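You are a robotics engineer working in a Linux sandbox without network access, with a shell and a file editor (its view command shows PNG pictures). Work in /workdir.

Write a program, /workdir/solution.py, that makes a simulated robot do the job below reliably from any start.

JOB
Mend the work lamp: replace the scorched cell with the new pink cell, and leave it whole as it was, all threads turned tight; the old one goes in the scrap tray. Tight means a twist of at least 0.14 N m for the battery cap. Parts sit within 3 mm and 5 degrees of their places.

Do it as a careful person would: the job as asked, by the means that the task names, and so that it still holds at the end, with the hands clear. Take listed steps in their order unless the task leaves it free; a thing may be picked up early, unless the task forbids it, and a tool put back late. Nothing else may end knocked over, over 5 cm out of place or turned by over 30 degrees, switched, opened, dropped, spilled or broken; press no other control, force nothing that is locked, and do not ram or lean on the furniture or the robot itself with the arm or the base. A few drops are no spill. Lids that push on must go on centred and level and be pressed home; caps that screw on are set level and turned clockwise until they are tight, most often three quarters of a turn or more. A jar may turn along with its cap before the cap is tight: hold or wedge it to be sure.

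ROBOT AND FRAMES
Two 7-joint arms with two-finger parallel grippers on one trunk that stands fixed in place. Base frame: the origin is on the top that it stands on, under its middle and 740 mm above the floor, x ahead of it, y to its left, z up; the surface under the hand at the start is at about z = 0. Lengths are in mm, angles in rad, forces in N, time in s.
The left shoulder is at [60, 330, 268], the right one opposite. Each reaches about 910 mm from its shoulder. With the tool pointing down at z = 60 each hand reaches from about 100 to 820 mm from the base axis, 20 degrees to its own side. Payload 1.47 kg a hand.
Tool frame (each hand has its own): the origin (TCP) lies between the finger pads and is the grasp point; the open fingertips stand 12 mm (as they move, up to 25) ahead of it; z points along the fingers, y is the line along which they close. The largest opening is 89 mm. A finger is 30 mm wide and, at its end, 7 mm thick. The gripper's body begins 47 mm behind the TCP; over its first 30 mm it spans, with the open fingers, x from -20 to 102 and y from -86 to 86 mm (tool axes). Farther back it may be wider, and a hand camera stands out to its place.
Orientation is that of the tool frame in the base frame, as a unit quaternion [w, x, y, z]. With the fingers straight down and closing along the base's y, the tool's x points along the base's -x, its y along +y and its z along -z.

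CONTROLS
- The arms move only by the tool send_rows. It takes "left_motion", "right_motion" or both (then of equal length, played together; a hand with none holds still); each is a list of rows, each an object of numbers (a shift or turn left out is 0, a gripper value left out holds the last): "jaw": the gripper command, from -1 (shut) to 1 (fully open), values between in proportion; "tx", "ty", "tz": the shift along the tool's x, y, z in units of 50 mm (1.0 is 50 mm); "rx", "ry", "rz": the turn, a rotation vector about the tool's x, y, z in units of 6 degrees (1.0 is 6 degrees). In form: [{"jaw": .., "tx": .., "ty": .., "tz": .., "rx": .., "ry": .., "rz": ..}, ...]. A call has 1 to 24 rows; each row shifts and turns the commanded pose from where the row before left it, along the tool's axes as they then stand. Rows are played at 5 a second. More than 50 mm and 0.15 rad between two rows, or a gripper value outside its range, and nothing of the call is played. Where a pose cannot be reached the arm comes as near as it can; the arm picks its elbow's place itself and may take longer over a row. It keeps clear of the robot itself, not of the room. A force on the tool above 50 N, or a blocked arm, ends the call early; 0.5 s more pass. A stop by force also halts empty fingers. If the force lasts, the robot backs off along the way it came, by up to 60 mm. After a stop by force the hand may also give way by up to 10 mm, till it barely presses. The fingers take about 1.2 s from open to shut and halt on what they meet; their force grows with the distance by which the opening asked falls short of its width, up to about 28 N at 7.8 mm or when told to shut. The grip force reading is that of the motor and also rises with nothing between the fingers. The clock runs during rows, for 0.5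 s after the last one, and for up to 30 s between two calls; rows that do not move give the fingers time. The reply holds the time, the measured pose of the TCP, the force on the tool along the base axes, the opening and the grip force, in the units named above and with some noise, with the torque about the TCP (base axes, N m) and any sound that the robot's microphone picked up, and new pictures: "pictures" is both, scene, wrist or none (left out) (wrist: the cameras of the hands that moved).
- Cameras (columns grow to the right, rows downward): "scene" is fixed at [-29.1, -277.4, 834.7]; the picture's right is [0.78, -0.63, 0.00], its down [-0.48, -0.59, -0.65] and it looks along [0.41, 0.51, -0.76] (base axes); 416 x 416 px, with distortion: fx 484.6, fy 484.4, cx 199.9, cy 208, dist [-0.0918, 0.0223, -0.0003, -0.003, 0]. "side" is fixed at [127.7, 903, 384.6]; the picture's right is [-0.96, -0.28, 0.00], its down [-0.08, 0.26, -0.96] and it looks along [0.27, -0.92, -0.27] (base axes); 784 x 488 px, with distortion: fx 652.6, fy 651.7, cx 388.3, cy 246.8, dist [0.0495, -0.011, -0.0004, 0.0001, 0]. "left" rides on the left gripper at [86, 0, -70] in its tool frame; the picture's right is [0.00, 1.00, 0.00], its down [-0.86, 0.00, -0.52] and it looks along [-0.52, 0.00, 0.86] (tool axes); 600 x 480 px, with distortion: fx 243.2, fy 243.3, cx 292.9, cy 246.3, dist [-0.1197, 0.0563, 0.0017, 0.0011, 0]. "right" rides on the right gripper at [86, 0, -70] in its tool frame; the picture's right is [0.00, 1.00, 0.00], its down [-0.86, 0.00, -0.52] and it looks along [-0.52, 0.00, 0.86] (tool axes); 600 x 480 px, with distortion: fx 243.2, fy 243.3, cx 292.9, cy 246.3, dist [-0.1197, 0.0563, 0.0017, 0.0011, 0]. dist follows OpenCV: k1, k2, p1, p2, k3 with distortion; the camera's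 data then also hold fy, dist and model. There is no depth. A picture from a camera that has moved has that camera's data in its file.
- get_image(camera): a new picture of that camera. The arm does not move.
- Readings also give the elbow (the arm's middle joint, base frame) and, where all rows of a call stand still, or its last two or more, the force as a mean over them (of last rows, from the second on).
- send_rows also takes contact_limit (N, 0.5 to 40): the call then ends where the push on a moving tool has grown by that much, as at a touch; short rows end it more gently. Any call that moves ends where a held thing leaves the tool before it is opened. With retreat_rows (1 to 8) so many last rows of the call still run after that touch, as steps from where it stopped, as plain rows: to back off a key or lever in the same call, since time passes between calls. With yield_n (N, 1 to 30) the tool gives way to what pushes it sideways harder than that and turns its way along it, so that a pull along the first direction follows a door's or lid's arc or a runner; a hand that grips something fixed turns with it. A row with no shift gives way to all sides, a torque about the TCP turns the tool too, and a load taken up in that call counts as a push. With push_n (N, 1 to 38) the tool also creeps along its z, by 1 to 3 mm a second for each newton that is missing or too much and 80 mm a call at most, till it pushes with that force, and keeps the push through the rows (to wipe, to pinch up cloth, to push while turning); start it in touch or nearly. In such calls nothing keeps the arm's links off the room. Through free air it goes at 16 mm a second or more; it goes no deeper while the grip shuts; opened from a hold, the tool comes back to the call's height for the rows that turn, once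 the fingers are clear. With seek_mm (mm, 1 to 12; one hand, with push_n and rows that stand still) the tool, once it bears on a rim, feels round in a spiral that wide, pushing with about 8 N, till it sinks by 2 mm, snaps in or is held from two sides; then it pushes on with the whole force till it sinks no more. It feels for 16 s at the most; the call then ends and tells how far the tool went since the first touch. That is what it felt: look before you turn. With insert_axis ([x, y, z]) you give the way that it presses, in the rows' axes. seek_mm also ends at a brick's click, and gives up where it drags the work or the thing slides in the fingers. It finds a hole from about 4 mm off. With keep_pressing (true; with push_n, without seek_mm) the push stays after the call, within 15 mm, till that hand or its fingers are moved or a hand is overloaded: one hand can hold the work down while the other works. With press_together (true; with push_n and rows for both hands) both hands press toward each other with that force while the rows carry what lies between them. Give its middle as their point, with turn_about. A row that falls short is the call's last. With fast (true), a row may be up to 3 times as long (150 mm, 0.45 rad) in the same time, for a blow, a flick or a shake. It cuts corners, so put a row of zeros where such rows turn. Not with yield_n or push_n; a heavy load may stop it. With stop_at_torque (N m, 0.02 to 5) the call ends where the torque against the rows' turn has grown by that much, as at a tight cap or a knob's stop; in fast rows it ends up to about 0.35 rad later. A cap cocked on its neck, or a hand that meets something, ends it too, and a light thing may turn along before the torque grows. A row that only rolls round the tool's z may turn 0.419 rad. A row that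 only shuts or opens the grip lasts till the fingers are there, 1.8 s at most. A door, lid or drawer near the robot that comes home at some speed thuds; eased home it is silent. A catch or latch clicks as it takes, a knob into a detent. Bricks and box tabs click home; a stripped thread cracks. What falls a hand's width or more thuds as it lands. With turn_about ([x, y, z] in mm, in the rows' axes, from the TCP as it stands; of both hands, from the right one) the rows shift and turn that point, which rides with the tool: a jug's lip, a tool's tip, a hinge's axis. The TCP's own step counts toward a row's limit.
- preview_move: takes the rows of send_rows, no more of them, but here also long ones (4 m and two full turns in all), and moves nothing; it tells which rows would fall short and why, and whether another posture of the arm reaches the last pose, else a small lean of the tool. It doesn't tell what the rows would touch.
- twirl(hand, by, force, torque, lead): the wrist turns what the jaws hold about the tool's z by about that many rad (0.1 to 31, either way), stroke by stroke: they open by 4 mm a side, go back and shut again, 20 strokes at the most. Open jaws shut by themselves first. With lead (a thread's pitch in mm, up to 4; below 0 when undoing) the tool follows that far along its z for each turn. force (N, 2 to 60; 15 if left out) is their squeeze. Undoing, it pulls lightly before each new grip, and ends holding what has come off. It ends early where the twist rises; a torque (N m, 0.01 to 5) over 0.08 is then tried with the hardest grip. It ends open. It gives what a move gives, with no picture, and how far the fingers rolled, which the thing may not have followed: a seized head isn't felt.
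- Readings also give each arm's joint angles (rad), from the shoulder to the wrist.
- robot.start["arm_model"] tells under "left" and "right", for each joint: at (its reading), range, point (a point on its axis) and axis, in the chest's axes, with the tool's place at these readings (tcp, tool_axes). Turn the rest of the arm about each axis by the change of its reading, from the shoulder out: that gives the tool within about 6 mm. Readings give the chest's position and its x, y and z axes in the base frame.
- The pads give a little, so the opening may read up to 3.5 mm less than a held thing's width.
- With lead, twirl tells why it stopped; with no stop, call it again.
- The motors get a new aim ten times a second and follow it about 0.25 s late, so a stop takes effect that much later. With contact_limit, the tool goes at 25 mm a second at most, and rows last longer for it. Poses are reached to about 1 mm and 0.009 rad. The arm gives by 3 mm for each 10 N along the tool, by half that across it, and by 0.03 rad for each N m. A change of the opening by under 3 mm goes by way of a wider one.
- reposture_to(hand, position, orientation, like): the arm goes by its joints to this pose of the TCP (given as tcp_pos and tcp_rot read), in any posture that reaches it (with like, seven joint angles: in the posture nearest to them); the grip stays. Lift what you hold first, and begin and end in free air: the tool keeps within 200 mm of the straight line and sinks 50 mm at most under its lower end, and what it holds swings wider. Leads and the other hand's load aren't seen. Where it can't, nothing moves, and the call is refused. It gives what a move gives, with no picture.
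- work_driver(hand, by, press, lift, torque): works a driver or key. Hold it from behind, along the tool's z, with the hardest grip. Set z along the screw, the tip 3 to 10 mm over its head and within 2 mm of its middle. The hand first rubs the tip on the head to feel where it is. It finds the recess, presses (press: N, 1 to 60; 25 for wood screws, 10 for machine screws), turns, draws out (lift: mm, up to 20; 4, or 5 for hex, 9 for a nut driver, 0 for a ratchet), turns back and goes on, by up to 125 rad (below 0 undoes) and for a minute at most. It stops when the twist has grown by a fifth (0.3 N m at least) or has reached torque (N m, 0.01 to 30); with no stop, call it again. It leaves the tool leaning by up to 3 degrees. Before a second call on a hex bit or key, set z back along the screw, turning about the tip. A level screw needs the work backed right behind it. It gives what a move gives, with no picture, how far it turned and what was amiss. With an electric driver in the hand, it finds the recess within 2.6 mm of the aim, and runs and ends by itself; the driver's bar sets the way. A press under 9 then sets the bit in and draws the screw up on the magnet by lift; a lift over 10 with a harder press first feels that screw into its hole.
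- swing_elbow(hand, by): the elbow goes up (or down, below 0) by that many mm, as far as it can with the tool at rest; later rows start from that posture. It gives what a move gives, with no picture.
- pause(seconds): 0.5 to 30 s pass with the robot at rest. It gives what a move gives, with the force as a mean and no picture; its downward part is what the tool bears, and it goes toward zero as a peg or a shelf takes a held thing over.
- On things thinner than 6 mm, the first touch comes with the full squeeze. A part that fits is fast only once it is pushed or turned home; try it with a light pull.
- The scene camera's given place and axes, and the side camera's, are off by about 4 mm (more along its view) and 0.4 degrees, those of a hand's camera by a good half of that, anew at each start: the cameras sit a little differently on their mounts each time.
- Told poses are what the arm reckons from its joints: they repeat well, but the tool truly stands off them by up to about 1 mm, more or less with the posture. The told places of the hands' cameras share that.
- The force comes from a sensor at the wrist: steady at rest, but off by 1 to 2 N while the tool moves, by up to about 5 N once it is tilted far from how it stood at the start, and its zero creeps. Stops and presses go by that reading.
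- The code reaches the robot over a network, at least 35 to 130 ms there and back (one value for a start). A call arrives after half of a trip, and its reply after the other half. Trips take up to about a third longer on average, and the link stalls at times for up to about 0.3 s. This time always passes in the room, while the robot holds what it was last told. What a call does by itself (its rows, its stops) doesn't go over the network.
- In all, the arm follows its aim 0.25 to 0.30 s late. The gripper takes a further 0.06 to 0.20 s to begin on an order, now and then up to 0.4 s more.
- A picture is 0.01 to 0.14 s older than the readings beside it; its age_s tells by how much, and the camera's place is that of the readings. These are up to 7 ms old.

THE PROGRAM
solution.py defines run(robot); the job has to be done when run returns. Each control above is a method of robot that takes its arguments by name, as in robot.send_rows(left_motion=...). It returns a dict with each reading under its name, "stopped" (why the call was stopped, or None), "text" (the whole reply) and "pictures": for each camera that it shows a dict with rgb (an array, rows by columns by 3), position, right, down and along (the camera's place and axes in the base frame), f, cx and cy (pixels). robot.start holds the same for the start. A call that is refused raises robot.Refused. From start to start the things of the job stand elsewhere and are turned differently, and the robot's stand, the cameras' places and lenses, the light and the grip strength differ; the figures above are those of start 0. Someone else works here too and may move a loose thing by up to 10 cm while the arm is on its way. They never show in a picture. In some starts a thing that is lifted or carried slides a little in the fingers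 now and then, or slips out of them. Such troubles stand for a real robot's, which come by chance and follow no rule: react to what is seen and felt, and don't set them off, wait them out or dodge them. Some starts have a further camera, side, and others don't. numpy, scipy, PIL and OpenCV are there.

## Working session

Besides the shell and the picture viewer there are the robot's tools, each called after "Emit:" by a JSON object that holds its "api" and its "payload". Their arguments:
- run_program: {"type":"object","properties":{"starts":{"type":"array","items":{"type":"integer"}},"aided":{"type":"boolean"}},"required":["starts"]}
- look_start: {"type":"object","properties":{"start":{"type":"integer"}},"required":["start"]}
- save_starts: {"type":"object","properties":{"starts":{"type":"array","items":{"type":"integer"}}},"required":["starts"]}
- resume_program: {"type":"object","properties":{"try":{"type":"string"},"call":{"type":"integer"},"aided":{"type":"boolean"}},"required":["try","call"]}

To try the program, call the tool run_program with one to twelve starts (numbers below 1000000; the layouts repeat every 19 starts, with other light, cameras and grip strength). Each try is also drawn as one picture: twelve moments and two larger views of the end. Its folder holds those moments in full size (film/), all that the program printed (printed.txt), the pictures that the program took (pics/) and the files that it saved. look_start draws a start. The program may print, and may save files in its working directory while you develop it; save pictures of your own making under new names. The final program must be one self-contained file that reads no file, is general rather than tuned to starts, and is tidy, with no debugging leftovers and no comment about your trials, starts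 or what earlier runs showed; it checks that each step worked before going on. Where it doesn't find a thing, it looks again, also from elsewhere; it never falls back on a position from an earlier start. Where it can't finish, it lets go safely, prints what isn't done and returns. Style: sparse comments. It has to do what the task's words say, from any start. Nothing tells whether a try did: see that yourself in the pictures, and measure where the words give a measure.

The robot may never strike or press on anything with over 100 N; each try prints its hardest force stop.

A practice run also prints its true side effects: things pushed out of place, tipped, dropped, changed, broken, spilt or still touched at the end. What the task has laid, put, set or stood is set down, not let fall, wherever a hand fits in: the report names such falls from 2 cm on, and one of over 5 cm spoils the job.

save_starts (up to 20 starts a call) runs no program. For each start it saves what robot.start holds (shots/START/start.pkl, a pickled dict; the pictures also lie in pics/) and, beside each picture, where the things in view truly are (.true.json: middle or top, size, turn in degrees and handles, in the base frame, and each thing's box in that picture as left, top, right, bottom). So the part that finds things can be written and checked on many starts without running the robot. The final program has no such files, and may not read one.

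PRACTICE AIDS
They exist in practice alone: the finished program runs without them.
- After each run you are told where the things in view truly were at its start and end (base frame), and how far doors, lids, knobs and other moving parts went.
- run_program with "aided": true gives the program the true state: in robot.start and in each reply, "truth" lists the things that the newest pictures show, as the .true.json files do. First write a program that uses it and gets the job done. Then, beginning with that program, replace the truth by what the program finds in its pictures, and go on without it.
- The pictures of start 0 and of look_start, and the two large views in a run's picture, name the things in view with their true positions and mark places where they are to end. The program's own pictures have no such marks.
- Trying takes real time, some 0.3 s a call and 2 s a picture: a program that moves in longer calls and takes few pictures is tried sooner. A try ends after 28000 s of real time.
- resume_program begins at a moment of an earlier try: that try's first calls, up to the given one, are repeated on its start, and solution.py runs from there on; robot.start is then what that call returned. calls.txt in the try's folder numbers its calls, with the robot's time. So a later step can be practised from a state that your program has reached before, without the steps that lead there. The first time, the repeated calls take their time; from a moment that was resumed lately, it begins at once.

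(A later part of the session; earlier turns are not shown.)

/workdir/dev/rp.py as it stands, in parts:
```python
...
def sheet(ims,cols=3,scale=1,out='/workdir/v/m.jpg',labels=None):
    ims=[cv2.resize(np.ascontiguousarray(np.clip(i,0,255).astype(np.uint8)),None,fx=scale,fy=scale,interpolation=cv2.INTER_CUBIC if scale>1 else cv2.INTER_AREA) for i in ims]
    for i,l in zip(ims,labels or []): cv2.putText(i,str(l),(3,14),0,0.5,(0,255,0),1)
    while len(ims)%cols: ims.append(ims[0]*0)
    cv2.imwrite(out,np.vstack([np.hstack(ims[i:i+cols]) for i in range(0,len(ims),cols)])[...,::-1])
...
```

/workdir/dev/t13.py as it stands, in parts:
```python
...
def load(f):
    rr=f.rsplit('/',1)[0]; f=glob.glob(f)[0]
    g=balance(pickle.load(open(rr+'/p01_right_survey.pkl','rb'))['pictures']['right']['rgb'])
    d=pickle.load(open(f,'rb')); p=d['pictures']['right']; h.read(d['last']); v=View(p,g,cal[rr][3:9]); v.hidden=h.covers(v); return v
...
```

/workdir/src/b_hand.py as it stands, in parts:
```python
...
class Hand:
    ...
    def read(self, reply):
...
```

Emit:
{"api": "run_program", "payload": {"starts": [81,82,83,84,85,86,87,1000,20013,300005,41245,777781]}}

```text
start 81: the program ran to its end; ended at 423 s after 251 calls; force stops 0; side effects: none; picture: runs/019_start81/film.png
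truly, at the start (base frame, mm): pink cell middle [263.0, -173.0, 45.0], turned -49.0 degrees; battery cap middle [322.0, -30.0, 79.0], turned -90.0 degrees; scrap tin top [352.0, 167.0, 14.0], turned -90.0 degrees; work lamp middle [320.0, -8.0, 40.0], turned -90.0 degrees; repair board middle [367.0, -8.0, 13.0], turned -90.0 degrees; scrap tray middle [352.0, 167.0, 25.0], turned -90.0 degrees; work lamp leaflet middle [644.0, 65.0, 133.0], turned -91.0 degrees; blue t-shirt middle [329.0, -451.0, 25.0], its own corners (two of the hem, then the upper outer ends) [[328.0, -365.0, 2.0], [296.0, -449.0, 14.0], [428.0, -428.0, 1.0], [255.0, -435.0, 1.0]], the middle of its top edge [416.0, -517.0, 3.0], 19% lying open
truly, at the end (base frame, mm): pink cell middle [321.0, -31.0, 53.0], turned -48.0 degrees; battery cap middle [321.0, -30.0, 79.0], turned 23.0 degrees; scorched cell middle [348.0, 172.0, 25.0], turned -150.0 degrees; scrap tin top [352.0, 167.0, 14.0], turned -90.0 degrees; work lamp middle [319.0, -8.0, 40.0], turned -88.0 degrees; repair board middle [367.0, -8.0, 13.0], turned -90.0 degrees; folded t-shirt middle [318.0, 435.0, 52.0], turned -90.0 degrees; scrap tray middle [352.0, 167.0, 25.0], turned -90.0 degrees; folded t-shirt middle [322.0, 430.0, 31.0], turned -89.0 degrees; folded t-shirt middle [325.0, 434.0, 10.0], turned -91.0 degrees; work lamp leaflet middle [644.0, 65.0, 133.0], turned -91.0 degrees
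The cap took a twist of 0.22 N m.
The lamp is mended.

start 82: the program ran to its end; ended at 397 s after 241 calls; force stops 0; side effects: none; picture: runs/019_start82/film.png
truly, at the start (base frame, mm): pink cell middle [283.0, -89.0, 45.0], turned -144.0 degrees; battery cap middle [272.0, 20.0, 79.0], turned -90.0 degrees; scrap tin top [302.0, 217.0, 14.0], turned -90.0 degrees; work lamp leaflet middle [574.0, -57.0, 133.0], turned -84.0 degrees; work lamp middle [270.0, 42.0, 40.0], turned -90.0 degrees; repair board middle [317.0, 42.0, 13.0], turned -90.0 degrees; scrap tray middle [302.0, 217.0, 25.0], turned -90.0 degrees; blue t-shirt middle [279.0, -400.0, 25.0], its own corners (two of the hem, then the upper outer ends) [[278.0, -315.0, 2.0], [246.0, -399.0, 14.0], [379.0, -378.0, 1.0], [205.0, -385.0, 1.0]], the middle of its top edge [366.0, -467.0, 3.0], 19% lying open; folded t-shirt middle [267.0, 485.0, 52.0], turned -90.0 degrees
truly, at the end (base frame, mm): pink cell middle [272.0, 19.0, 53.0], turned -146.0 degrees; battery cap middle [272.0, 20.0, 79.0], turned 5.0 degrees; scorched cell middle [298.0, 223.0, 25.0], turned -143.0 degrees; scrap tin top [302.0, 218.0, 14.0], turned -90.0 degrees; work lamp middle [271.0, 42.0, 40.0], turned -90.0 degrees; repair board middle [317.0, 43.0, 13.0], turned -90.0 degrees; folded t-shirt middle [267.0, 485.0, 52.0], turned -90.0 degrees; folded t-shirt middle [272.0, 480.0, 31.0], turned -89.0 degrees; scrap tray middle [302.0, 218.0, 25.0], turned -90.0 degrees; folded t-shirt middle [275.0, 484.0, 10.0], turned -91.0 degrees; work lamp leaflet middle [574.0, -57.0, 133.0], turned -84.0 degrees
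The cap took a twist of 0.22 N m.
The lamp is mended.

start 83: the program ran to its end; ended at 417 s after 244 calls; force stops 0; side effects: none; picture: runs/019_start83/film.png
truly, at the start (base frame, mm): pink cell middle [383.0, -156.0, 45.0], turned 137.0 degrees; battery cap middle [322.0, -30.0, 79.0], turned -90.0 degrees; scrap tin top [352.0, 167.0, 14.0], turned -90.0 degrees; scrap tray middle [352.0, 167.0, 25.0], turned -90.0 degrees; work lamp middle [321.0, -8.0, 40.0], turned -90.0 degrees; folded t-shirt middle [317.0, 435.0, 52.0], turned -90.0 degrees; repair board middle [367.0, -8.0, 13.0], turned -90.0 degrees; work lamp leaflet middle [621.0, 0.0, 133.0], turned -94.0 degrees; folded t-shirt middle [322.0, 430.0, 31.0], turned -89.0 degrees; blue t-shirt middle [329.0, -450.0, 25.0], its own corners (two of the hem, then the upper outer ends) [[328.0, -365.0, 2.0], [296.0, -449.0, 14.0], [429.0, -428.0, 1.0], [255.0, -435.0, 1.0]], the middle of its top edge [416.0, -517.0, 3.0], 19% lying open; folded t-shirt middle [325.0, 434.0, 10.0], turned -91.0 degrees
truly, at the end (base frame, mm): pink cell middle [320.0, -30.0, 53.0], turned 148.0 degrees; battery cap middle [321.0, -30.0, 79.0], turned 23.0 degrees; scorched cell middle [347.0, 172.0, 25.0], turned -149.0 degrees; scrap tin top [352.0, 167.0, 14.0], turned -90.0 degrees; work lamp middle [319.0, -8.0, 40.0], turned -90.0 degrees; repair board middle [367.0, -8.0, 13.0], turned -90.0 degrees; folded t-shirt middle [317.0, 435.0, 52.0], turned -90.0 degrees; scrap tray middle [352.0, 167.0, 25.0], turned -90.0 degrees; folded t-shirt middle [322.0, 430.0, 31.0], turned -89.0 degrees; folded t-shirt middle [325.0, 434.0, 10.0], turned -91.0 degrees; work lamp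 leaflet middle [621.0, 0.0, 133.0], turned -94.0 degrees
The cap took a twist of 0.21 N m.
The lamp is mended.

start 84: the program ran to its end; ended at 394 s after 237 calls; force stops 0; side effects: none; picture: runs/019_start84/film.png
truly, at the start (base frame, mm): pink cell middle [365.0, -179.0, 45.0], turned -21.0 degrees; battery cap middle [322.0, 20.0, 79.0], turned -90.0 degrees; scrap tin top [352.0, 217.0, 14.0], turned -90.0 degrees; scrap tray middle [352.0, 217.0, 25.0], turned -90.0 degrees; work lamp leaflet middle [614.0, 88.0, 133.0], turned -89.0 degrees; work lamp middle [320.0, 42.0, 40.0], turned -90.0 degrees; repair board middle [367.0, 42.0, 13.0], turned -90.0 degrees; folded t-shirt middle [318.0, 485.0, 52.0], turned -90.0 degrees; folded t-shirt middle [322.0, 480.0, 31.0], turned -89.0 degrees; folded t-shirt middle [325.0, 484.0, 10.0], turned -91.0 degrees; blue t-shirt middle [329.0, -401.0, 25.0], its own corners (two of the hem, then the upper outer ends) [[328.0, -315.0, 2.0], [296.0, -399.0, 14.0], [428.0, -378.0, 1.0], [255.0, -385.0, 1.0]], the middle of its top edge [416.0, -467.0, 3.0], 19% lying open
truly, at the end (base frame, mm): pink cell middle [321.0, 20.0, 53.0], turned -13.0 degrees; battery cap middle [321.0, 20.0, 79.0], turned 22.0 degrees; scorched cell middle [350.0, 221.0, 25.0], turned -147.0 degrees; scrap tin top [352.0, 217.0, 14.0], turned -90.0 degrees; work lamp middle [319.0, 42.0, 40.0], turned -89.0 degrees; folded t-shirt middle [318.0, 485.0, 52.0], turned -90.0 degrees; repair board middle [367.0, 42.0, 13.0], turned -90.0 degrees; folded t-shirt middle [322.0, 480.0, 31.0], turned -89.0 degrees; scrap tray middle [352.0, 217.0, 25.0], turned -90.0 degrees; folded t-shirt middle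 [325.0, 484.0, 10.0], turned -91.0 degrees; work lamp leaflet middle [614.0, 88.0, 133.0], turned -89.0 degrees
The cap took a twist of 0.21 N m.
The lamp is mended.

start 85: the program ran to its end; ended at 402 s after 241 calls; force stops 0; side effects: none; picture: runs/019_start85/film.png
truly, at the start (base frame, mm): pink cell middle [231.0, -133.0, 45.0], turned 123.0 degrees; battery cap middle [272.0, 70.0, 79.0], turned -90.0 degrees; scrap tin top [302.0, 267.0, 14.0], turned -90.0 degrees; work lamp middle [270.0, 92.0, 40.0], turned -90.0 degrees; scrap tray middle [302.0, 267.0, 25.0], turned -90.0 degrees; repair board middle [317.0, 92.0, 13.0], turned -90.0 degrees; work lamp leaflet middle [589.0, 11.0, 133.0], turned -92.0 degrees; folded t-shirt middle [268.0, 535.0, 52.0], turned -90.0 degrees; folded t-shirt middle [272.0, 530.0, 31.0], turned -89.0 degrees; folded t-shirt middle [275.0, 534.0, 10.0], turned -91.0 degrees
truly, at the end (base frame, mm): pink cell middle [272.0, 71.0, 53.0], turned 112.0 degrees; battery cap middle [272.0, 71.0, 79.0], turned -17.0 degrees; scorched cell middle [297.0, 272.0, 25.0], turned -141.0 degrees; scrap tin top [302.0, 267.0, 14.0], turned -90.0 degrees; work lamp middle [270.0, 93.0, 40.0], turned -90.0 degrees; folded t-shirt middle [268.0, 535.0, 52.0], turned -90.0 degrees; repair board middle [317.0, 92.0, 13.0], turned -90.0 degrees; folded t-shirt middle [272.0, 530.0, 31.0], turned -89.0 degrees; scrap tray middle [302.0, 267.0, 25.0], turned -90.0 degrees; folded t-shirt middle [275.0, 534.0, 10.0], turned -91.0 degrees; work lamp leaflet middle [589.0, 11.0, 133.0], turned -92.0 degrees
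The cap took a twist of 0.21 N m.
The lamp is mended.

start 86: the program ran to its end; ended at 409 s after 240 calls; force stops 0; side effects: none; picture: runs/019_start86/film.png
truly, at the start (base frame, mm): pink cell middle [313.0, -135.0, 45.0], turned 143.0 degrees; battery cap middle [322.0, 20.0, 79.0], turned -90.0 degrees; scrap tin top [352.0, 217.0, 14.0], turned -90.0 degrees; scrap tray middle [352.0, 217.0, 25.0], turned -90.0 degrees; work lamp middle [320.0, 42.0, 40.0], turned -90.0 degrees; repair board middle [367.0, 42.0, 13.0], turned -90.0 degrees; work lamp leaflet middle [627.0, -37.0, 133.0], turned -93.0 degrees; blue t-shirt middle [329.0, -400.0, 25.0], its own corners (two of the hem, then the upper outer ends) [[328.0, -315.0, 2.0], [296.0, -399.0, 14.0], [429.0, -378.0, 1.0], [255.0, -385.0, 1.0]], the middle of its top edge [416.0, -467.0, 3.0], 19% lying open; folded t-shirt middle [317.0, 485.0, 52.0], turned -90.0 degrees; folded t-shirt middle [322.0, 480.0, 31.0], turned -89.0 degrees
truly, at the end (base frame, mm): pink cell middle [321.0, 20.0, 53.0], turned 145.0 degrees; battery cap middle [322.0, 20.0, 79.0], turned 17.0 degrees; scorched cell middle [333.0, 214.0, 24.0], turned 31.0 degrees; scrap tin top [352.0, 217.0, 14.0], turned -90.0 degrees; work lamp middle [320.0, 42.0, 40.0], turned -90.0 degrees; folded t-shirt middle [317.0, 485.0, 52.0], turned -90.0 degrees; repair board middle [367.0, 42.0, 13.0], turned -90.0 degrees; folded t-shirt middle [322.0, 480.0, 31.0], turned -89.0 degrees; scrap tray middle [352.0, 217.0, 25.0], turned -90.0 degrees; folded t-shirt middle [325.0, 484.0, 10.0], turned -91.0 degrees; work lamp leaflet middle [627.0, -37.0, 133.0], turned -93.0 degrees
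The cap took a twist of 0.21 N m.
The lamp is mended.

start 87: the program ran to its end; ended at 537 s after 320 calls; force stops 0; side effects: none; picture: runs/019_start87/film.png
truly, at the start (base frame, mm): pink cell middle [378.0, -243.0, 10.0], turned -1.0 degrees; battery cap middle [322.0, 20.0, 79.0], turned -90.0 degrees; scrap tin top [352.0, 217.0, 14.0], turned -90.0 degrees; scrap tray middle [352.0, 217.0, 25.0], turned -90.0 degrees; work lamp middle [320.0, 42.0, 40.0], turned -90.0 degrees; repair board middle [367.0, 42.0, 13.0], turned -90.0 degrees; work lamp leaflet middle [644.0, 130.0, 133.0], turned -91.0 degrees; folded t-shirt middle [318.0, 485.0, 52.0], turned -90.0 degrees; folded t-shirt middle [322.0, 480.0, 31.0], turned -89.0 degrees; blue t-shirt middle [329.0, -401.0, 25.0], its own corners (two of the hem, then the upper outer ends) [[328.0, -315.0, 2.0], [296.0, -399.0, 14.0], [428.0, -378.0, 1.0], [255.0, -385.0, 1.0]], the middle of its top edge [416.0, -467.0, 3.0], 19% lying open; folded t-shirt middle [325.0, 484.0, 10.0], turned -91.0 degrees
truly, at the end (base frame, mm): pink cell middle [322.0, 21.0, 53.0], turned -37.0 degrees; battery cap middle [322.0, 21.0, 79.0], turned 13.0 degrees; scorched cell middle [350.0, 215.0, 25.0], turned -146.0 degrees; scrap tin top [352.0, 216.0, 14.0], turned -91.0 degrees; work lamp middle [321.0, 43.0, 40.0], turned -90.0 degrees; folded t-shirt middle [318.0, 485.0, 52.0], turned -90.0 degrees; repair board middle [367.0, 42.0, 13.0], turned -90.0 degrees; folded t-shirt middle [322.0, 480.0, 31.0], turned -89.0 degrees; scrap tray middle [352.0, 216.0, 25.0], turned -91.0 degrees; folded t-shirt middle [325.0, 484.0, 10.0], turned -91.0 degrees; work lamp leaflet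 middle [644.0, 130.0, 133.0], turned -91.0 degrees
Setback: stopped in row 1 (right hand): the held thing left the tool; the commanded pose is now the measured one
Setback: stopped in row 11 (right hand): the held thing left the tool; the commanded pose is now the measured one
The cap took a twist of 0.23 N m.
The lamp is mended.

start 1000: the program ran to its end; ended at 492 s after 288 calls; force stops 0; side effects: none; picture: runs/019_start1000/film.png
truly, at the start (base frame, mm): pink cell middle [312.0, -207.0, 10.0], turned 177.0 degrees; battery cap middle [322.0, 70.0, 79.0], turned -90.0 degrees; scrap tin top [352.0, 267.0, 14.0], turned -90.0 degrees; scrap tray middle [352.0, 267.0, 25.0], turned -90.0 degrees; work lamp middle [320.0, 92.0, 40.0], turned -90.0 degrees; repair board middle [367.0, 92.0, 13.0], turned -90.0 degrees; folded t-shirt middle [318.0, 535.0, 52.0], turned -90.0 degrees; work lamp leaflet middle [647.0, 176.0, 133.0], turned -89.0 degrees; folded t-shirt middle [322.0, 530.0, 31.0], turned -89.0 degrees; folded t-shirt middle [325.0, 534.0, 10.0], turned -91.0 degrees; blue t-shirt middle [329.0, -351.0, 25.0], its own corners (two of the hem, then the upper outer ends) [[328.0, -265.0, 2.0], [296.0, -349.0, 14.0], [428.0, -328.0, 1.0], [255.0, -335.0, 1.0]], the middle of its top edge [416.0, -417.0, 3.0], 19% lying open
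truly, at the end (base frame, mm): pink cell middle [321.0, 70.0, 53.0], turned 78.0 degrees; battery cap middle [322.0, 70.0, 79.0], turned 10.0 degrees; scorched cell middle [345.0, 272.0, 25.0], turned -144.0 degrees; scrap tin top [352.0, 267.0, 14.0], turned -90.0 degrees; work lamp middle [321.0, 92.0, 40.0], turned -90.0 degrees; folded t-shirt middle [318.0, 535.0, 52.0], turned -90.0 degrees; repair board middle [367.0, 92.0, 13.0], turned -90.0 degrees; folded t-shirt middle [322.0, 530.0, 31.0], turned -89.0 degrees; folded t-shirt middle [325.0, 534.0, 10.0], turned -91.0 degrees; scrap tray middle [352.0, 267.0, 25.0], turned -90.0 degrees; work lamp leaflet middle [647.0, 176.0, 133.0], turned -89.0 degrees
The cap took a twist of 0.22 N m.
The lamp is mended.

start 20013: the program ran to its end; ended at 401 s after 246 calls; force stops 0; side effects: none; picture: runs/019_start20013/film.png
truly, at the start (base frame, mm): pink cell middle [283.0, -89.0, 45.0], turned -144.0 degrees; battery cap middle [272.0, 20.0, 79.0], turned -90.0 degrees; scrap tin top [302.0, 217.0, 14.0], turned -90.0 degrees; work lamp leaflet middle [574.0, -57.0, 133.0], turned -84.0 degrees; scrap tray middle [302.0, 217.0, 25.0], turned -90.0 degrees; work lamp middle [270.0, 42.0, 40.0], turned -90.0 degrees; folded t-shirt middle [267.0, 485.0, 52.0], turned -90.0 degrees; repair board middle [317.0, 42.0, 13.0], turned -90.0 degrees; folded t-shirt middle [272.0, 480.0, 31.0], turned -89.0 degrees; folded t-shirt middle [275.0, 484.0, 10.0], turned -91.0 degrees; blue t-shirt middle [279.0, -400.0, 25.0], its own corners (two of the hem, then the upper outer ends) [[278.0, -315.0, 2.0], [246.0, -399.0, 14.0], [379.0, -378.0, 1.0], [205.0, -385.0, 1.0]], the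 middle of its top edge [366.0, -467.0, 3.0], 19% lying open
truly, at the end (base frame, mm): pink cell middle [269.0, 19.0, 53.0], turned -143.0 degrees; battery cap middle [270.0, 19.0, 79.0], turned 9.0 degrees; scorched cell middle [307.0, 227.0, 25.0], turned -148.0 degrees; scrap tin top [302.0, 218.0, 14.0], turned -90.0 degrees; work lamp middle [268.0, 41.0, 40.0], turned -89.0 degrees; repair board middle [317.0, 43.0, 13.0], turned -90.0 degrees; folded t-shirt middle [267.0, 485.0, 52.0], turned -90.0 degrees; folded t-shirt middle [272.0, 480.0, 31.0], turned -89.0 degrees; scrap tray middle [302.0, 218.0, 25.0], turned -90.0 degrees; folded t-shirt middle [275.0, 484.0, 10.0], turned -91.0 degrees; work lamp leaflet middle [574.0, -57.0, 133.0], turned -84.0 degrees
The cap took a twist of 0.21 N m.
The lamp is mended.

start 300005: the program ran to its end; ended at 402 s after 240 calls; force stops 0; side effects: none; picture: runs/019_start300005/film.png
truly, at the start (base frame, mm): pink cell middle [296.0, -155.0, 45.0], turned 119.0 degrees; battery cap middle [322.0, -30.0, 79.0], turned -90.0 degrees; scrap tin top [352.0, 167.0, 14.0], turned -90.0 degrees; work lamp middle [320.0, -8.0, 40.0], turned -90.0 degrees; scrap tray middle [352.0, 167.0, 25.0], turned -90.0 degrees; repair board middle [367.0, -8.0, 13.0], turned -90.0 degrees; work lamp leaflet middle [615.0, 58.0, 133.0], turned -87.0 degrees; folded t-shirt middle [318.0, 435.0, 52.0], turned -90.0 degrees; blue t-shirt middle [329.0, -451.0, 25.0], its own corners (two of the hem, then the upper outer ends) [[328.0, -365.0, 2.0], [296.0, -449.0, 14.0], [428.0, -428.0, 1.0], [255.0, -435.0, 1.0]], the middle of its top edge [416.0, -517.0, 3.0], 19% lying open; folded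 t-shirt middle [322.0, 430.0, 31.0], turned -89.0 degrees
truly, at the end (base frame, mm): pink cell middle [322.0, -30.0, 53.0], turned 122.0 degrees; battery cap middle [322.0, -30.0, 79.0], turned 18.0 degrees; scorched cell middle [339.0, 169.0, 25.0], turned -150.0 degrees; scrap tin top [352.0, 168.0, 14.0], turned -90.0 degrees; work lamp middle [320.0, -8.0, 40.0], turned -90.0 degrees; repair board middle [367.0, -7.0, 13.0], turned -90.0 degrees; folded t-shirt middle [318.0, 435.0, 52.0], turned -90.0 degrees; scrap tray middle [352.0, 168.0, 25.0], turned -90.0 degrees; folded t-shirt middle [322.0, 430.0, 31.0], turned -89.0 degrees; folded t-shirt middle [325.0, 434.0, 10.0], turned -91.0 degrees; work lamp leaflet middle [615.0, 58.0, 133.0], turned -87.0 degrees
The cap took a twist of 0.21 N m.
The lamp is mended.

start 41245: the program ran to its end; ended at 393 s after 238 calls; force stops 0; side effects: none; picture: runs/019_start41245/film.png
truly, at the start (base frame, mm): pink cell middle [301.0, -101.0, 45.0], turned -99.0 degrees; battery cap middle [322.0, 70.0, 79.0], turned -90.0 degrees; scrap tin top [352.0, 267.0, 14.0], turned -90.0 degrees; work lamp leaflet middle [614.0, 0.0, 133.0], turned -91.0 degrees; work lamp middle [320.0, 92.0, 40.0], turned -90.0 degrees; scrap tray middle [352.0, 267.0, 25.0], turned -90.0 degrees; repair board middle [367.0, 92.0, 13.0], turned -90.0 degrees; blue t-shirt middle [329.0, -351.0, 25.0], its own corners (two of the hem, then the upper outer ends) [[328.0, -265.0, 2.0], [296.0, -349.0, 14.0], [428.0, -328.0, 1.0], [255.0, -335.0, 1.0]], the middle of its top edge [416.0, -417.0, 3.0], 19% lying open; folded t-shirt middle [318.0, 535.0, 52.0], turned -90.0 degrees; folded t-shirt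 middle [322.0, 530.0, 31.0], turned -89.0 degrees
truly, at the end (base frame, mm): pink cell middle [321.0, 70.0, 53.0], turned -100.0 degrees; battery cap middle [321.0, 70.0, 79.0], turned 10.0 degrees; scorched cell middle [339.0, 270.0, 25.0], turned -142.0 degrees; scrap tin top [352.0, 267.0, 14.0], turned -90.0 degrees; work lamp middle [319.0, 92.0, 40.0], turned -90.0 degrees; folded t-shirt middle [318.0, 535.0, 52.0], turned -90.0 degrees; repair board middle [367.0, 92.0, 13.0], turned -90.0 degrees; folded t-shirt middle [322.0, 530.0, 31.0], turned -89.0 degrees; folded t-shirt middle [325.0, 534.0, 10.0], turned -91.0 degrees; scrap tray middle [352.0, 267.0, 25.0], turned -90.0 degrees; work lamp leaflet middle [614.0, 0.0, 133.0], turned -91.0 degrees
The cap took a twist of 0.21 N m.
The lamp is mended.

start 777781: the program ran to its end; ended at 412 s after 245 calls; force stops 0; side effects: none; picture: runs/019_start777781/film.png
truly, at the start (base frame, mm): pink cell middle [249.0, -139.0, 45.0], turned -17.0 degrees; battery cap middle [272.0, 20.0, 79.0], turned -90.0 degrees; scrap tin top [302.0, 217.0, 14.0], turned -90.0 degrees; work lamp leaflet middle [551.0, -33.0, 133.0], turned -90.0 degrees; scrap tray middle [302.0, 217.0, 25.0], turned -90.0 degrees; work lamp middle [270.0, 42.0, 40.0], turned -90.0 degrees; repair board middle [317.0, 42.0, 13.0], turned -90.0 degrees; blue t-shirt middle [279.0, -400.0, 25.0], its own corners (two of the hem, then the upper outer ends) [[278.0, -315.0, 2.0], [246.0, -399.0, 14.0], [379.0, -378.0, 1.0], [205.0, -385.0, 1.0]], the middle of its top edge [366.0, -467.0, 3.0], 19% lying open; teal t-shirt middle [540.0, -481.0, 25.0], its own corners (two of the hem, then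 the upper outer ends) [[454.0, -482.0, 2.0], [538.0, -514.0, 14.0], [518.0, -382.0, 1.0], [524.0, -554.0, 1.0]], the middle of its top edge [606.0, -394.0, 3.0], 19% lying open; folded t-shirt middle [267.0, 485.0, 52.0], turned -90.0 degrees
truly, at the end (base frame, mm): pink cell middle [271.0, 20.0, 53.0], turned -21.0 degrees; battery cap middle [271.0, 20.0, 79.0], turned -9.0 degrees; scorched cell middle [305.0, 229.0, 25.0], turned -142.0 degrees; scrap tin top [302.0, 217.0, 14.0], turned -90.0 degrees; work lamp middle [269.0, 42.0, 40.0], turned -90.0 degrees; repair board middle [317.0, 42.0, 13.0], turned -90.0 degrees; folded t-shirt middle [267.0, 485.0, 52.0], turned -90.0 degrees; folded t-shirt middle [272.0, 480.0, 31.0], turned -89.0 degrees; scrap tray middle [302.0, 217.0, 25.0], turned -90.0 degrees; folded t-shirt middle [275.0, 484.0, 10.0], turned -91.0 degrees; work lamp leaflet middle [551.0, -33.0, 133.0], turned -90.0 degrees
The cap took a twist of 0.22 N m.
The lamp is mended.
```

```bash
cd /workdir && cmp solution.py final_v2.py && echo same && ls runs | grep '^019' && cat dev/chk.py && cat runs/019_start87/printed.txt && ls runs/019_start87 runs/019_start87/pics && grep -n -i "left the tool" -r runs/019_start87/*.txt | head
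```

```text
same
019_start1000
019_start20013
019_start300005
019_start41245
019_start777781
019_start81
019_start82
019_start83
019_start84
019_start85
019_start86
019_start87
__name__='x'; exec(open('/workdir/dev/rp.py').read())
# last picture taken from z~225 straight over the neck with the cap in hand, per run
ims=[];labs=[]
for d in sorted(glob.glob('runs/'+sys.argv[1]),key=lambda d:int(d.split('start')[1])):
    F=sorted(glob.glob(d+'/pics/*_right.json')); P=[json.load(open(f))['position'] for f in F]
    N=[int(f.split('/')[-1][:3]) for f in F]
    gap=max(i for i in range(1,len(N)) if N[i]-N[i-1]>35)
    i=gap-5
    im=cv2.imread(F[i][:-4]+'png')[...,::-1]; end=cv2.imread(F[-2][:-4]+'png')[...,::-1]; tray=cv2.imread(F[-1][:-4]+'png')[...,::-1]
    ims.append(np.hstack([im[170:300,240:350],end[170:300,245:395],cv2.resize(tray[130:310,200:380],(130,130))])*1.2); labs.append(d.split('start')[1]+' #%d'%N[i])
sheet(ims,3,1.4,labels=labs)
Setback: stopped in row 1 (right hand): the held thing left the tool; the commanded pose is now the measured one
Setback: stopped in row 11 (right hand): the held thing left the tool; the commanded pose is now the measured one
The cap took a twist of 0.23 N m.
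The lamp is mended.
runs/019_start87:
calls.txt
film
film.png
pics
printed.txt
solution.py

runs/019_start87/pics:
000_left.json
000_left.png
000_right.json
000_right.png
000_scene.json
000_scene.png
000_side.json
000_side.png
002_right.json
002_right.png
005_right.json
005_right.png
007_right.json
007_right.png
009_right.json
009_right.png
012_right.json
012_right.png
014_right.json
014_right.png
017_right.json
017_right.png
019_right.json
019_right.png
022_right.json
022_right.png
024_right.json
024_right.png
027_right.json
027_right.png
029_right.json
029_right.png
035_right.json
035_right.png
112_right.json
112_right.png
115_right.json
115_right.png
117_right.json
117_right.png
119_right.json
119_right.png
134_right.json
134_right.png
136_right.json
136_right.png
146_right.json
146_right.png
157_right.json
157_right.png
159_right.json
159_right.png
161_right.json
161_right.png
163_right.json
163_right.png
168_right.json
168_right.png
170_right.json
170_right.png
175_right.json
175_right.png
187_right.json
187_right.png
189_right.json
189_right.png
193_right.json
193_right.png
195_right.json
195_right.png
199_right.json
199_right.png
211_right.json
211_right.png
214_right.json
214_right.png
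218_right.json
218_right.png
229_right.json
229_right.png
231_right.json
231_right.png
233_right.json
233_right.png
235_right.json
235_right.png
239_right.json
239_right.png
246_right.json
246_right.png
257_right.json
257_right.png
258_right.json
258_right.png
260_right.json
260_right.png
262_right.json
262_right.png
265_right.json
265_right.png
271_right.json
271_right.png
281_right.json
281_right.png
283_right.json
283_right.png
285_right.json
285_right.png
289_right.json
289_right.png
341_right.json
341_right.png
356_right.json
356_right.png
358_right.json
358_right.png
360_right.json
360_right.png
362_right.json
362_right.png
runs/019_start87/printed.txt:1:Setback: stopped in row 1 (right hand): the held thing left the tool; the commanded pose is now the measured one
runs/019_start87/printed.txt:2:Setback: stopped in row 11 (right hand): the held thing left the tool; the commanded pose is now the measured one
```

View /workdir/runs/019_start87/film.png

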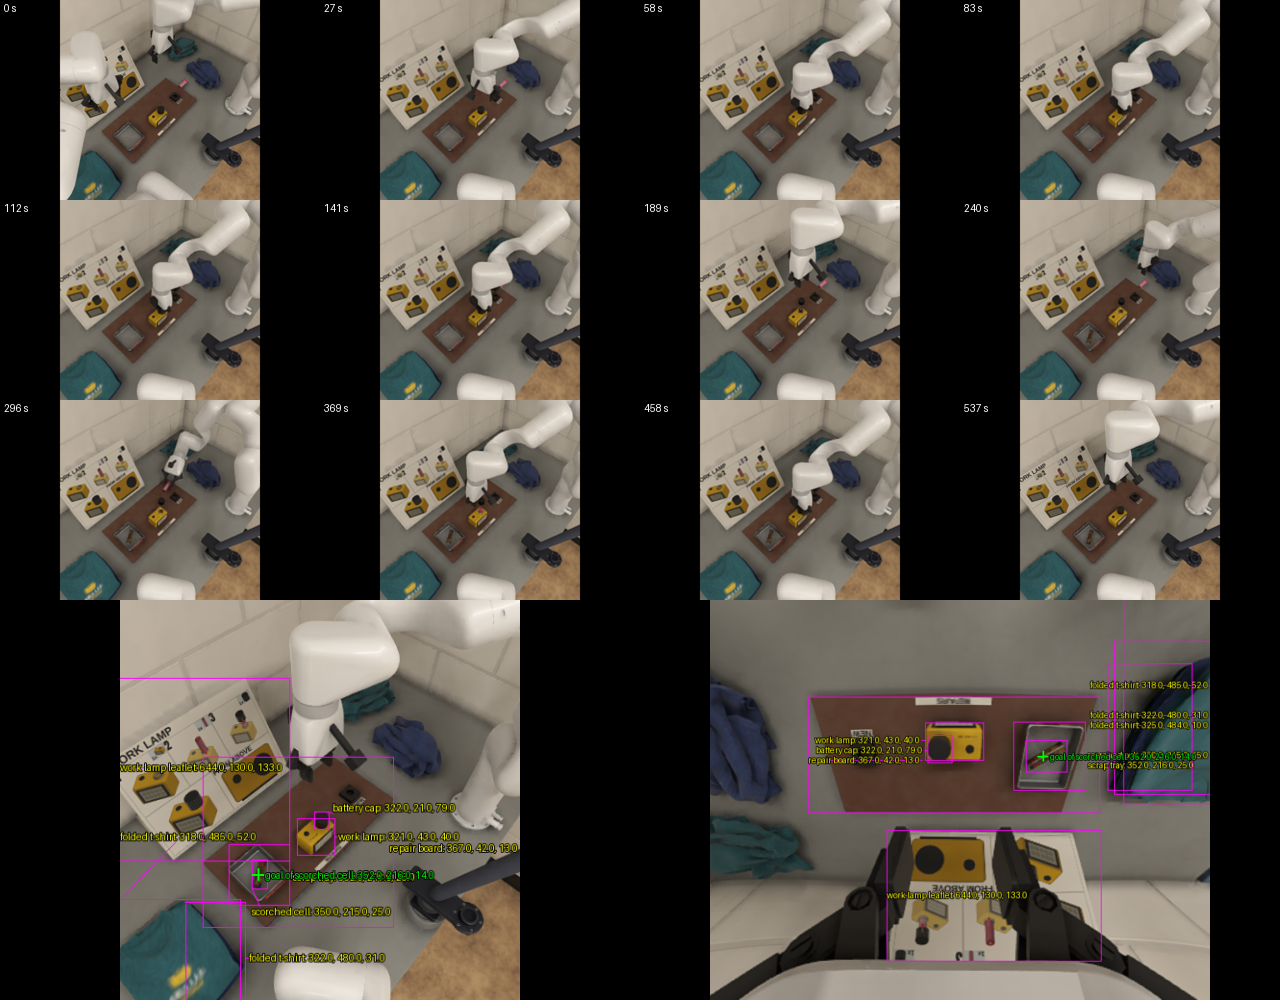

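```bash
cd /workdir && sed -n '140,300p' runs/019_start87/calls.txt | cut -c1-220; cat dev/rp.py | head -40
```

```text
140 246.1 s send_rows
141 246.2 s get_image
142 248.7 s send_rows
143 251.8 s send_rows
144 253.0 s send_rows
145 253.2 s get_image
146 256.1 s send_rows
147 257.2 s send_rows
148 258.6 s send_rows
149 259.8 s send_rows
150 261.8 s send_rows
151 264.0 s send_rows
152 265.2 s send_rows
153 266.5 s send_rows
154 267.8 s send_rows
155 269.1 s send_rows
156 269.2 s get_image
157 272.1 s send_rows
158 272.2 s get_image
159 278.4 s send_rows
160 280.7 s send_rows
161 280.9 s get_image
162 283.8 s send_rows
163 284.0 s get_image
164 286.5 s send_rows
165 291.4 s send_rows
166 292.6 s send_rows
167 292.8 s get_image
168 296.3 s send_rows
169 297.2 s send_rows
170 298.8 s send_rows
171 299.9 s send_rows
172 303.2 s send_rows
173 305.2 s send_rows
174 306.4 s send_rows
175 308.1 s send_rows
176 309.0 s send_rows
177 310.9 s send_rows
178 311.0 s get_image
179 313.9 s send_rows
180 314.0 s get_image
181 316.0 s send_rows
182 316.9 s send_rows
183 317.9 s send_rows
184 318.0 s get_image
185 320.5 s send_rows
186 321.4 s send_rows
187 322.9 s send_rows
188 324.5 s send_rows
189 327.2 s send_rows
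190 328.9 s pause
191 331.1 s send_rows
192 332.0 s send_rows
193 333.9 s send_rows
194 334.0 s get_image
195 336.5 s send_rows
196 336.6 s get_image
197 339.8 s send_rows
198 339.9 s get_image
199 342.9 s send_rows
200 343.0 s get_image
201 345.2 s send_rows
202 346.1 s send_rows
203 346.9 s send_rows
204 347.0 s get_image
205 349.5 s send_rows
206 350.4 s send_rows
207 351.9 s send_rows
208 352.7 s send_rows
209 355.6 s send_rows
210 355.7 s get_image
211 356.9 s send_rows
212 357.8 s send_rows
213 358.7 s send_rows
214 360.7 s send_rows
215 364.4 s send_rows
216 365.7 s send_rows
217 366.9 s send_rows
218 367.8 s send_rows
219 368.7 s send_rows
220 368.8 s get_image
221 369.0 s get_image
222 372.0 s send_rows
223 372.1 s get_image
224 375.0 s send_rows
225 375.1 s get_image
226 376.9 s send_rows
227 378.0 s send_rows
228 378.1 s get_image
229 381.0 s send_rows
230 382.1 s send_rows
231 383.6 s send_rows
232 384.5 s send_rows
233 387.2 s send_rows
234 387.4 s get_image
235 388.7 s send_rows
236 389.6 s send_rows
237 390.5 s send_rows
238 393.1 s send_rows
239 394.4 s send_rows
240 395.9 s send_rows
241 396.8 s send_rows
242 397.6 s send_rows
243 397.8 s get_image
244 400.9 s send_rows
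245 401.0 s get_image
246 404.0 s send_rows
247 404.1 s get_image
248 405.5 s send_rows
249 407.0 s send_rows
250 407.9 s send_rows
251 408.0 s get_image
252 410.9 s send_rows
253 411.8 s send_rows
254 413.3 s send_rows
255 414.1 s send_rows
256 417.4 s send_rows
257 419.5 s send_rows
258 421.6 s send_rows
259 423.6 s send_rows
260 425.7 s send_rows
261 427.8 s send_rows
262 428.6 s send_rows
263 429.9 s send_rows
264 435.3 s send_rows
265 439.8 s send_rows
266 440.6 s send_rows
267 442.1 s send_rows
268 443.0 s send_rows
269 445.8 s send_rows
270 447.9 s send_rows
271 450.0 s send_rows
272 452.0 s send_rows
273 454.2 s send_rows
274 456.2 s send_rows
275 457.1 s send_rows
276 458.4 s send_rows
277 463.9 s send_rows
278 468.4 s send_rows
279 469.2 s send_rows
280 470.7 s send_rows
281 471.7 s send_rows
282 474.1 s send_rows
283 476.2 s send_rows
284 478.4 s send_rows
285 480.4 s send_rows
286 482.5 s send_rows
287 484.5 s send_rows
288 485.4 s send_rows
289 486.6 s send_rows
290 492.1 s send_rows
291 496.6 s send_rows
292 497.5 s send_rows
293 498.9 s send_rows
294 499.8 s send_rows
295 501.9 s send_rows
296 503.9 s send_rows
297 506.0 s send_rows
298 507.3 s send_rows
299 507.4 s get_image
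300 508.4 s send_rows
import sys,glob,pickle,json,time,re
exec(''.join(open(f).read() for f in sorted(glob.glob('/workdir/src/*.py'))))
np.set_printoptions(precision=2,suppress=True,linewidth=220)
class Run:
    def __init__(s,name):
        s.dir=name if name.startswith('runs') else glob.glob(f'/workdir/runs/{name}')[0]; f=open(s.dir+'/replies.pkl','rb'); s.calls=[]
        while True:
            try: s.calls.append(pickle.load(f))
            except Exception: break
        s.start=s.calls[0][2]; s.hand=Hand(s,'right'); s.gains=balance(cv2.imdecode(s.start['pictures']['right']['rgb'],1))
        s.log=open(s.dir+'/log.txt').read(); s.pics=[(int(a),b) for a,b in re.findall(r'^(\d+) get_image (\S+)',s.log,re.M)]
        s.mount=np.zeros(6); m=re.findall(r'MOUNT (.*)',s.log)
        if m: s.mount=np.array(eval(m[-1]))
    def view(s,n,mount=None):
        p=dict(s.calls[n][2]['pictures']['right']); p['rgb']=cv2.imdecode(p['rgb'],1)
        k=n
        while 'right_tcp_pos' not in s.calls[k][2]: k-=1
        s.hand.read(s.calls[k][2]); v=View(p,s.gains,s.mount if mount is None else mount); v.hidden=s.hand.covers(v); v.tcp=(s.hand.pos,s.hand.axes); v.n=n; return v
def sheet(ims,cols=3,scale=1,out='/workdir/v/m.jpg',labels=None):
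    ims=[cv2.resize(np.ascontiguousarray(np.clip(i,0,255).astype(np.uint8)),None,fx=scale,fy=scale,interpolation=cv2.INTER_CUBIC if scale>1 else cv2.INTER_AREA) for i in ims]
    for i,l in zip(ims,labels or []): cv2.putText(i,str(l),(3,14),0,0.5,(0,255,0),1)
    while len(ims)%cols: ims.append(ims[0]*0)
    cv2.imwrite(out,np.vstack([np.hstack(ims[i:i+cols]) for i in range(0,len(ims),cols)])[...,::-1])
if __name__=='__main__':
    import argparse
    a=argparse.ArgumentParser(); a.add_argument('r'); a.add_argument('n',nargs='+',type=int); a.add_argument('-c',type=int,default=3); a.add_argument('-s',type=float,default=1); a.add_argument('-b',default='0,0,600,400'); a=a.parse_args()
    r=Run(a.r); l,t,ri,b=map(int,a.b.split(','))
    sheet([r.view(n).rgb[t:b,l:ri]*1.4 for n in a.n],a.c,a.s,labels=a.n)
```

```bash
cd /workdir && python dev/chk.py '019_*' && cp v/m.jpg v/chk019.jpg && echo ok
```

```text
ok
```

```bash
cd /workdir && cat > /tmp/s87.py <<'E'
__name__='x'; exec(open('/workdir/dev/rp.py').read())
d='runs/019_start87/pics/'
ns=[187,189,193,195,199,211,214,218,229,231,233,235,239,246,257,258]
ims=[];labs=[]
for n in ns:
    ims.append(cv2.imread(d+'%03d_right.png'%n)[...,::-1][40:440,50:550]*1.3)
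    p=json.load(open(d+'%03d_right.json'%n))['position']
    labs.append('%d cam %s'%(n,[int(x) for x in p]))
sheet(ims,4,0.75,out='/workdir/v/s87.jpg',labels=labs)
E
python /tmp/s87.py
```

```text
(no output)
```

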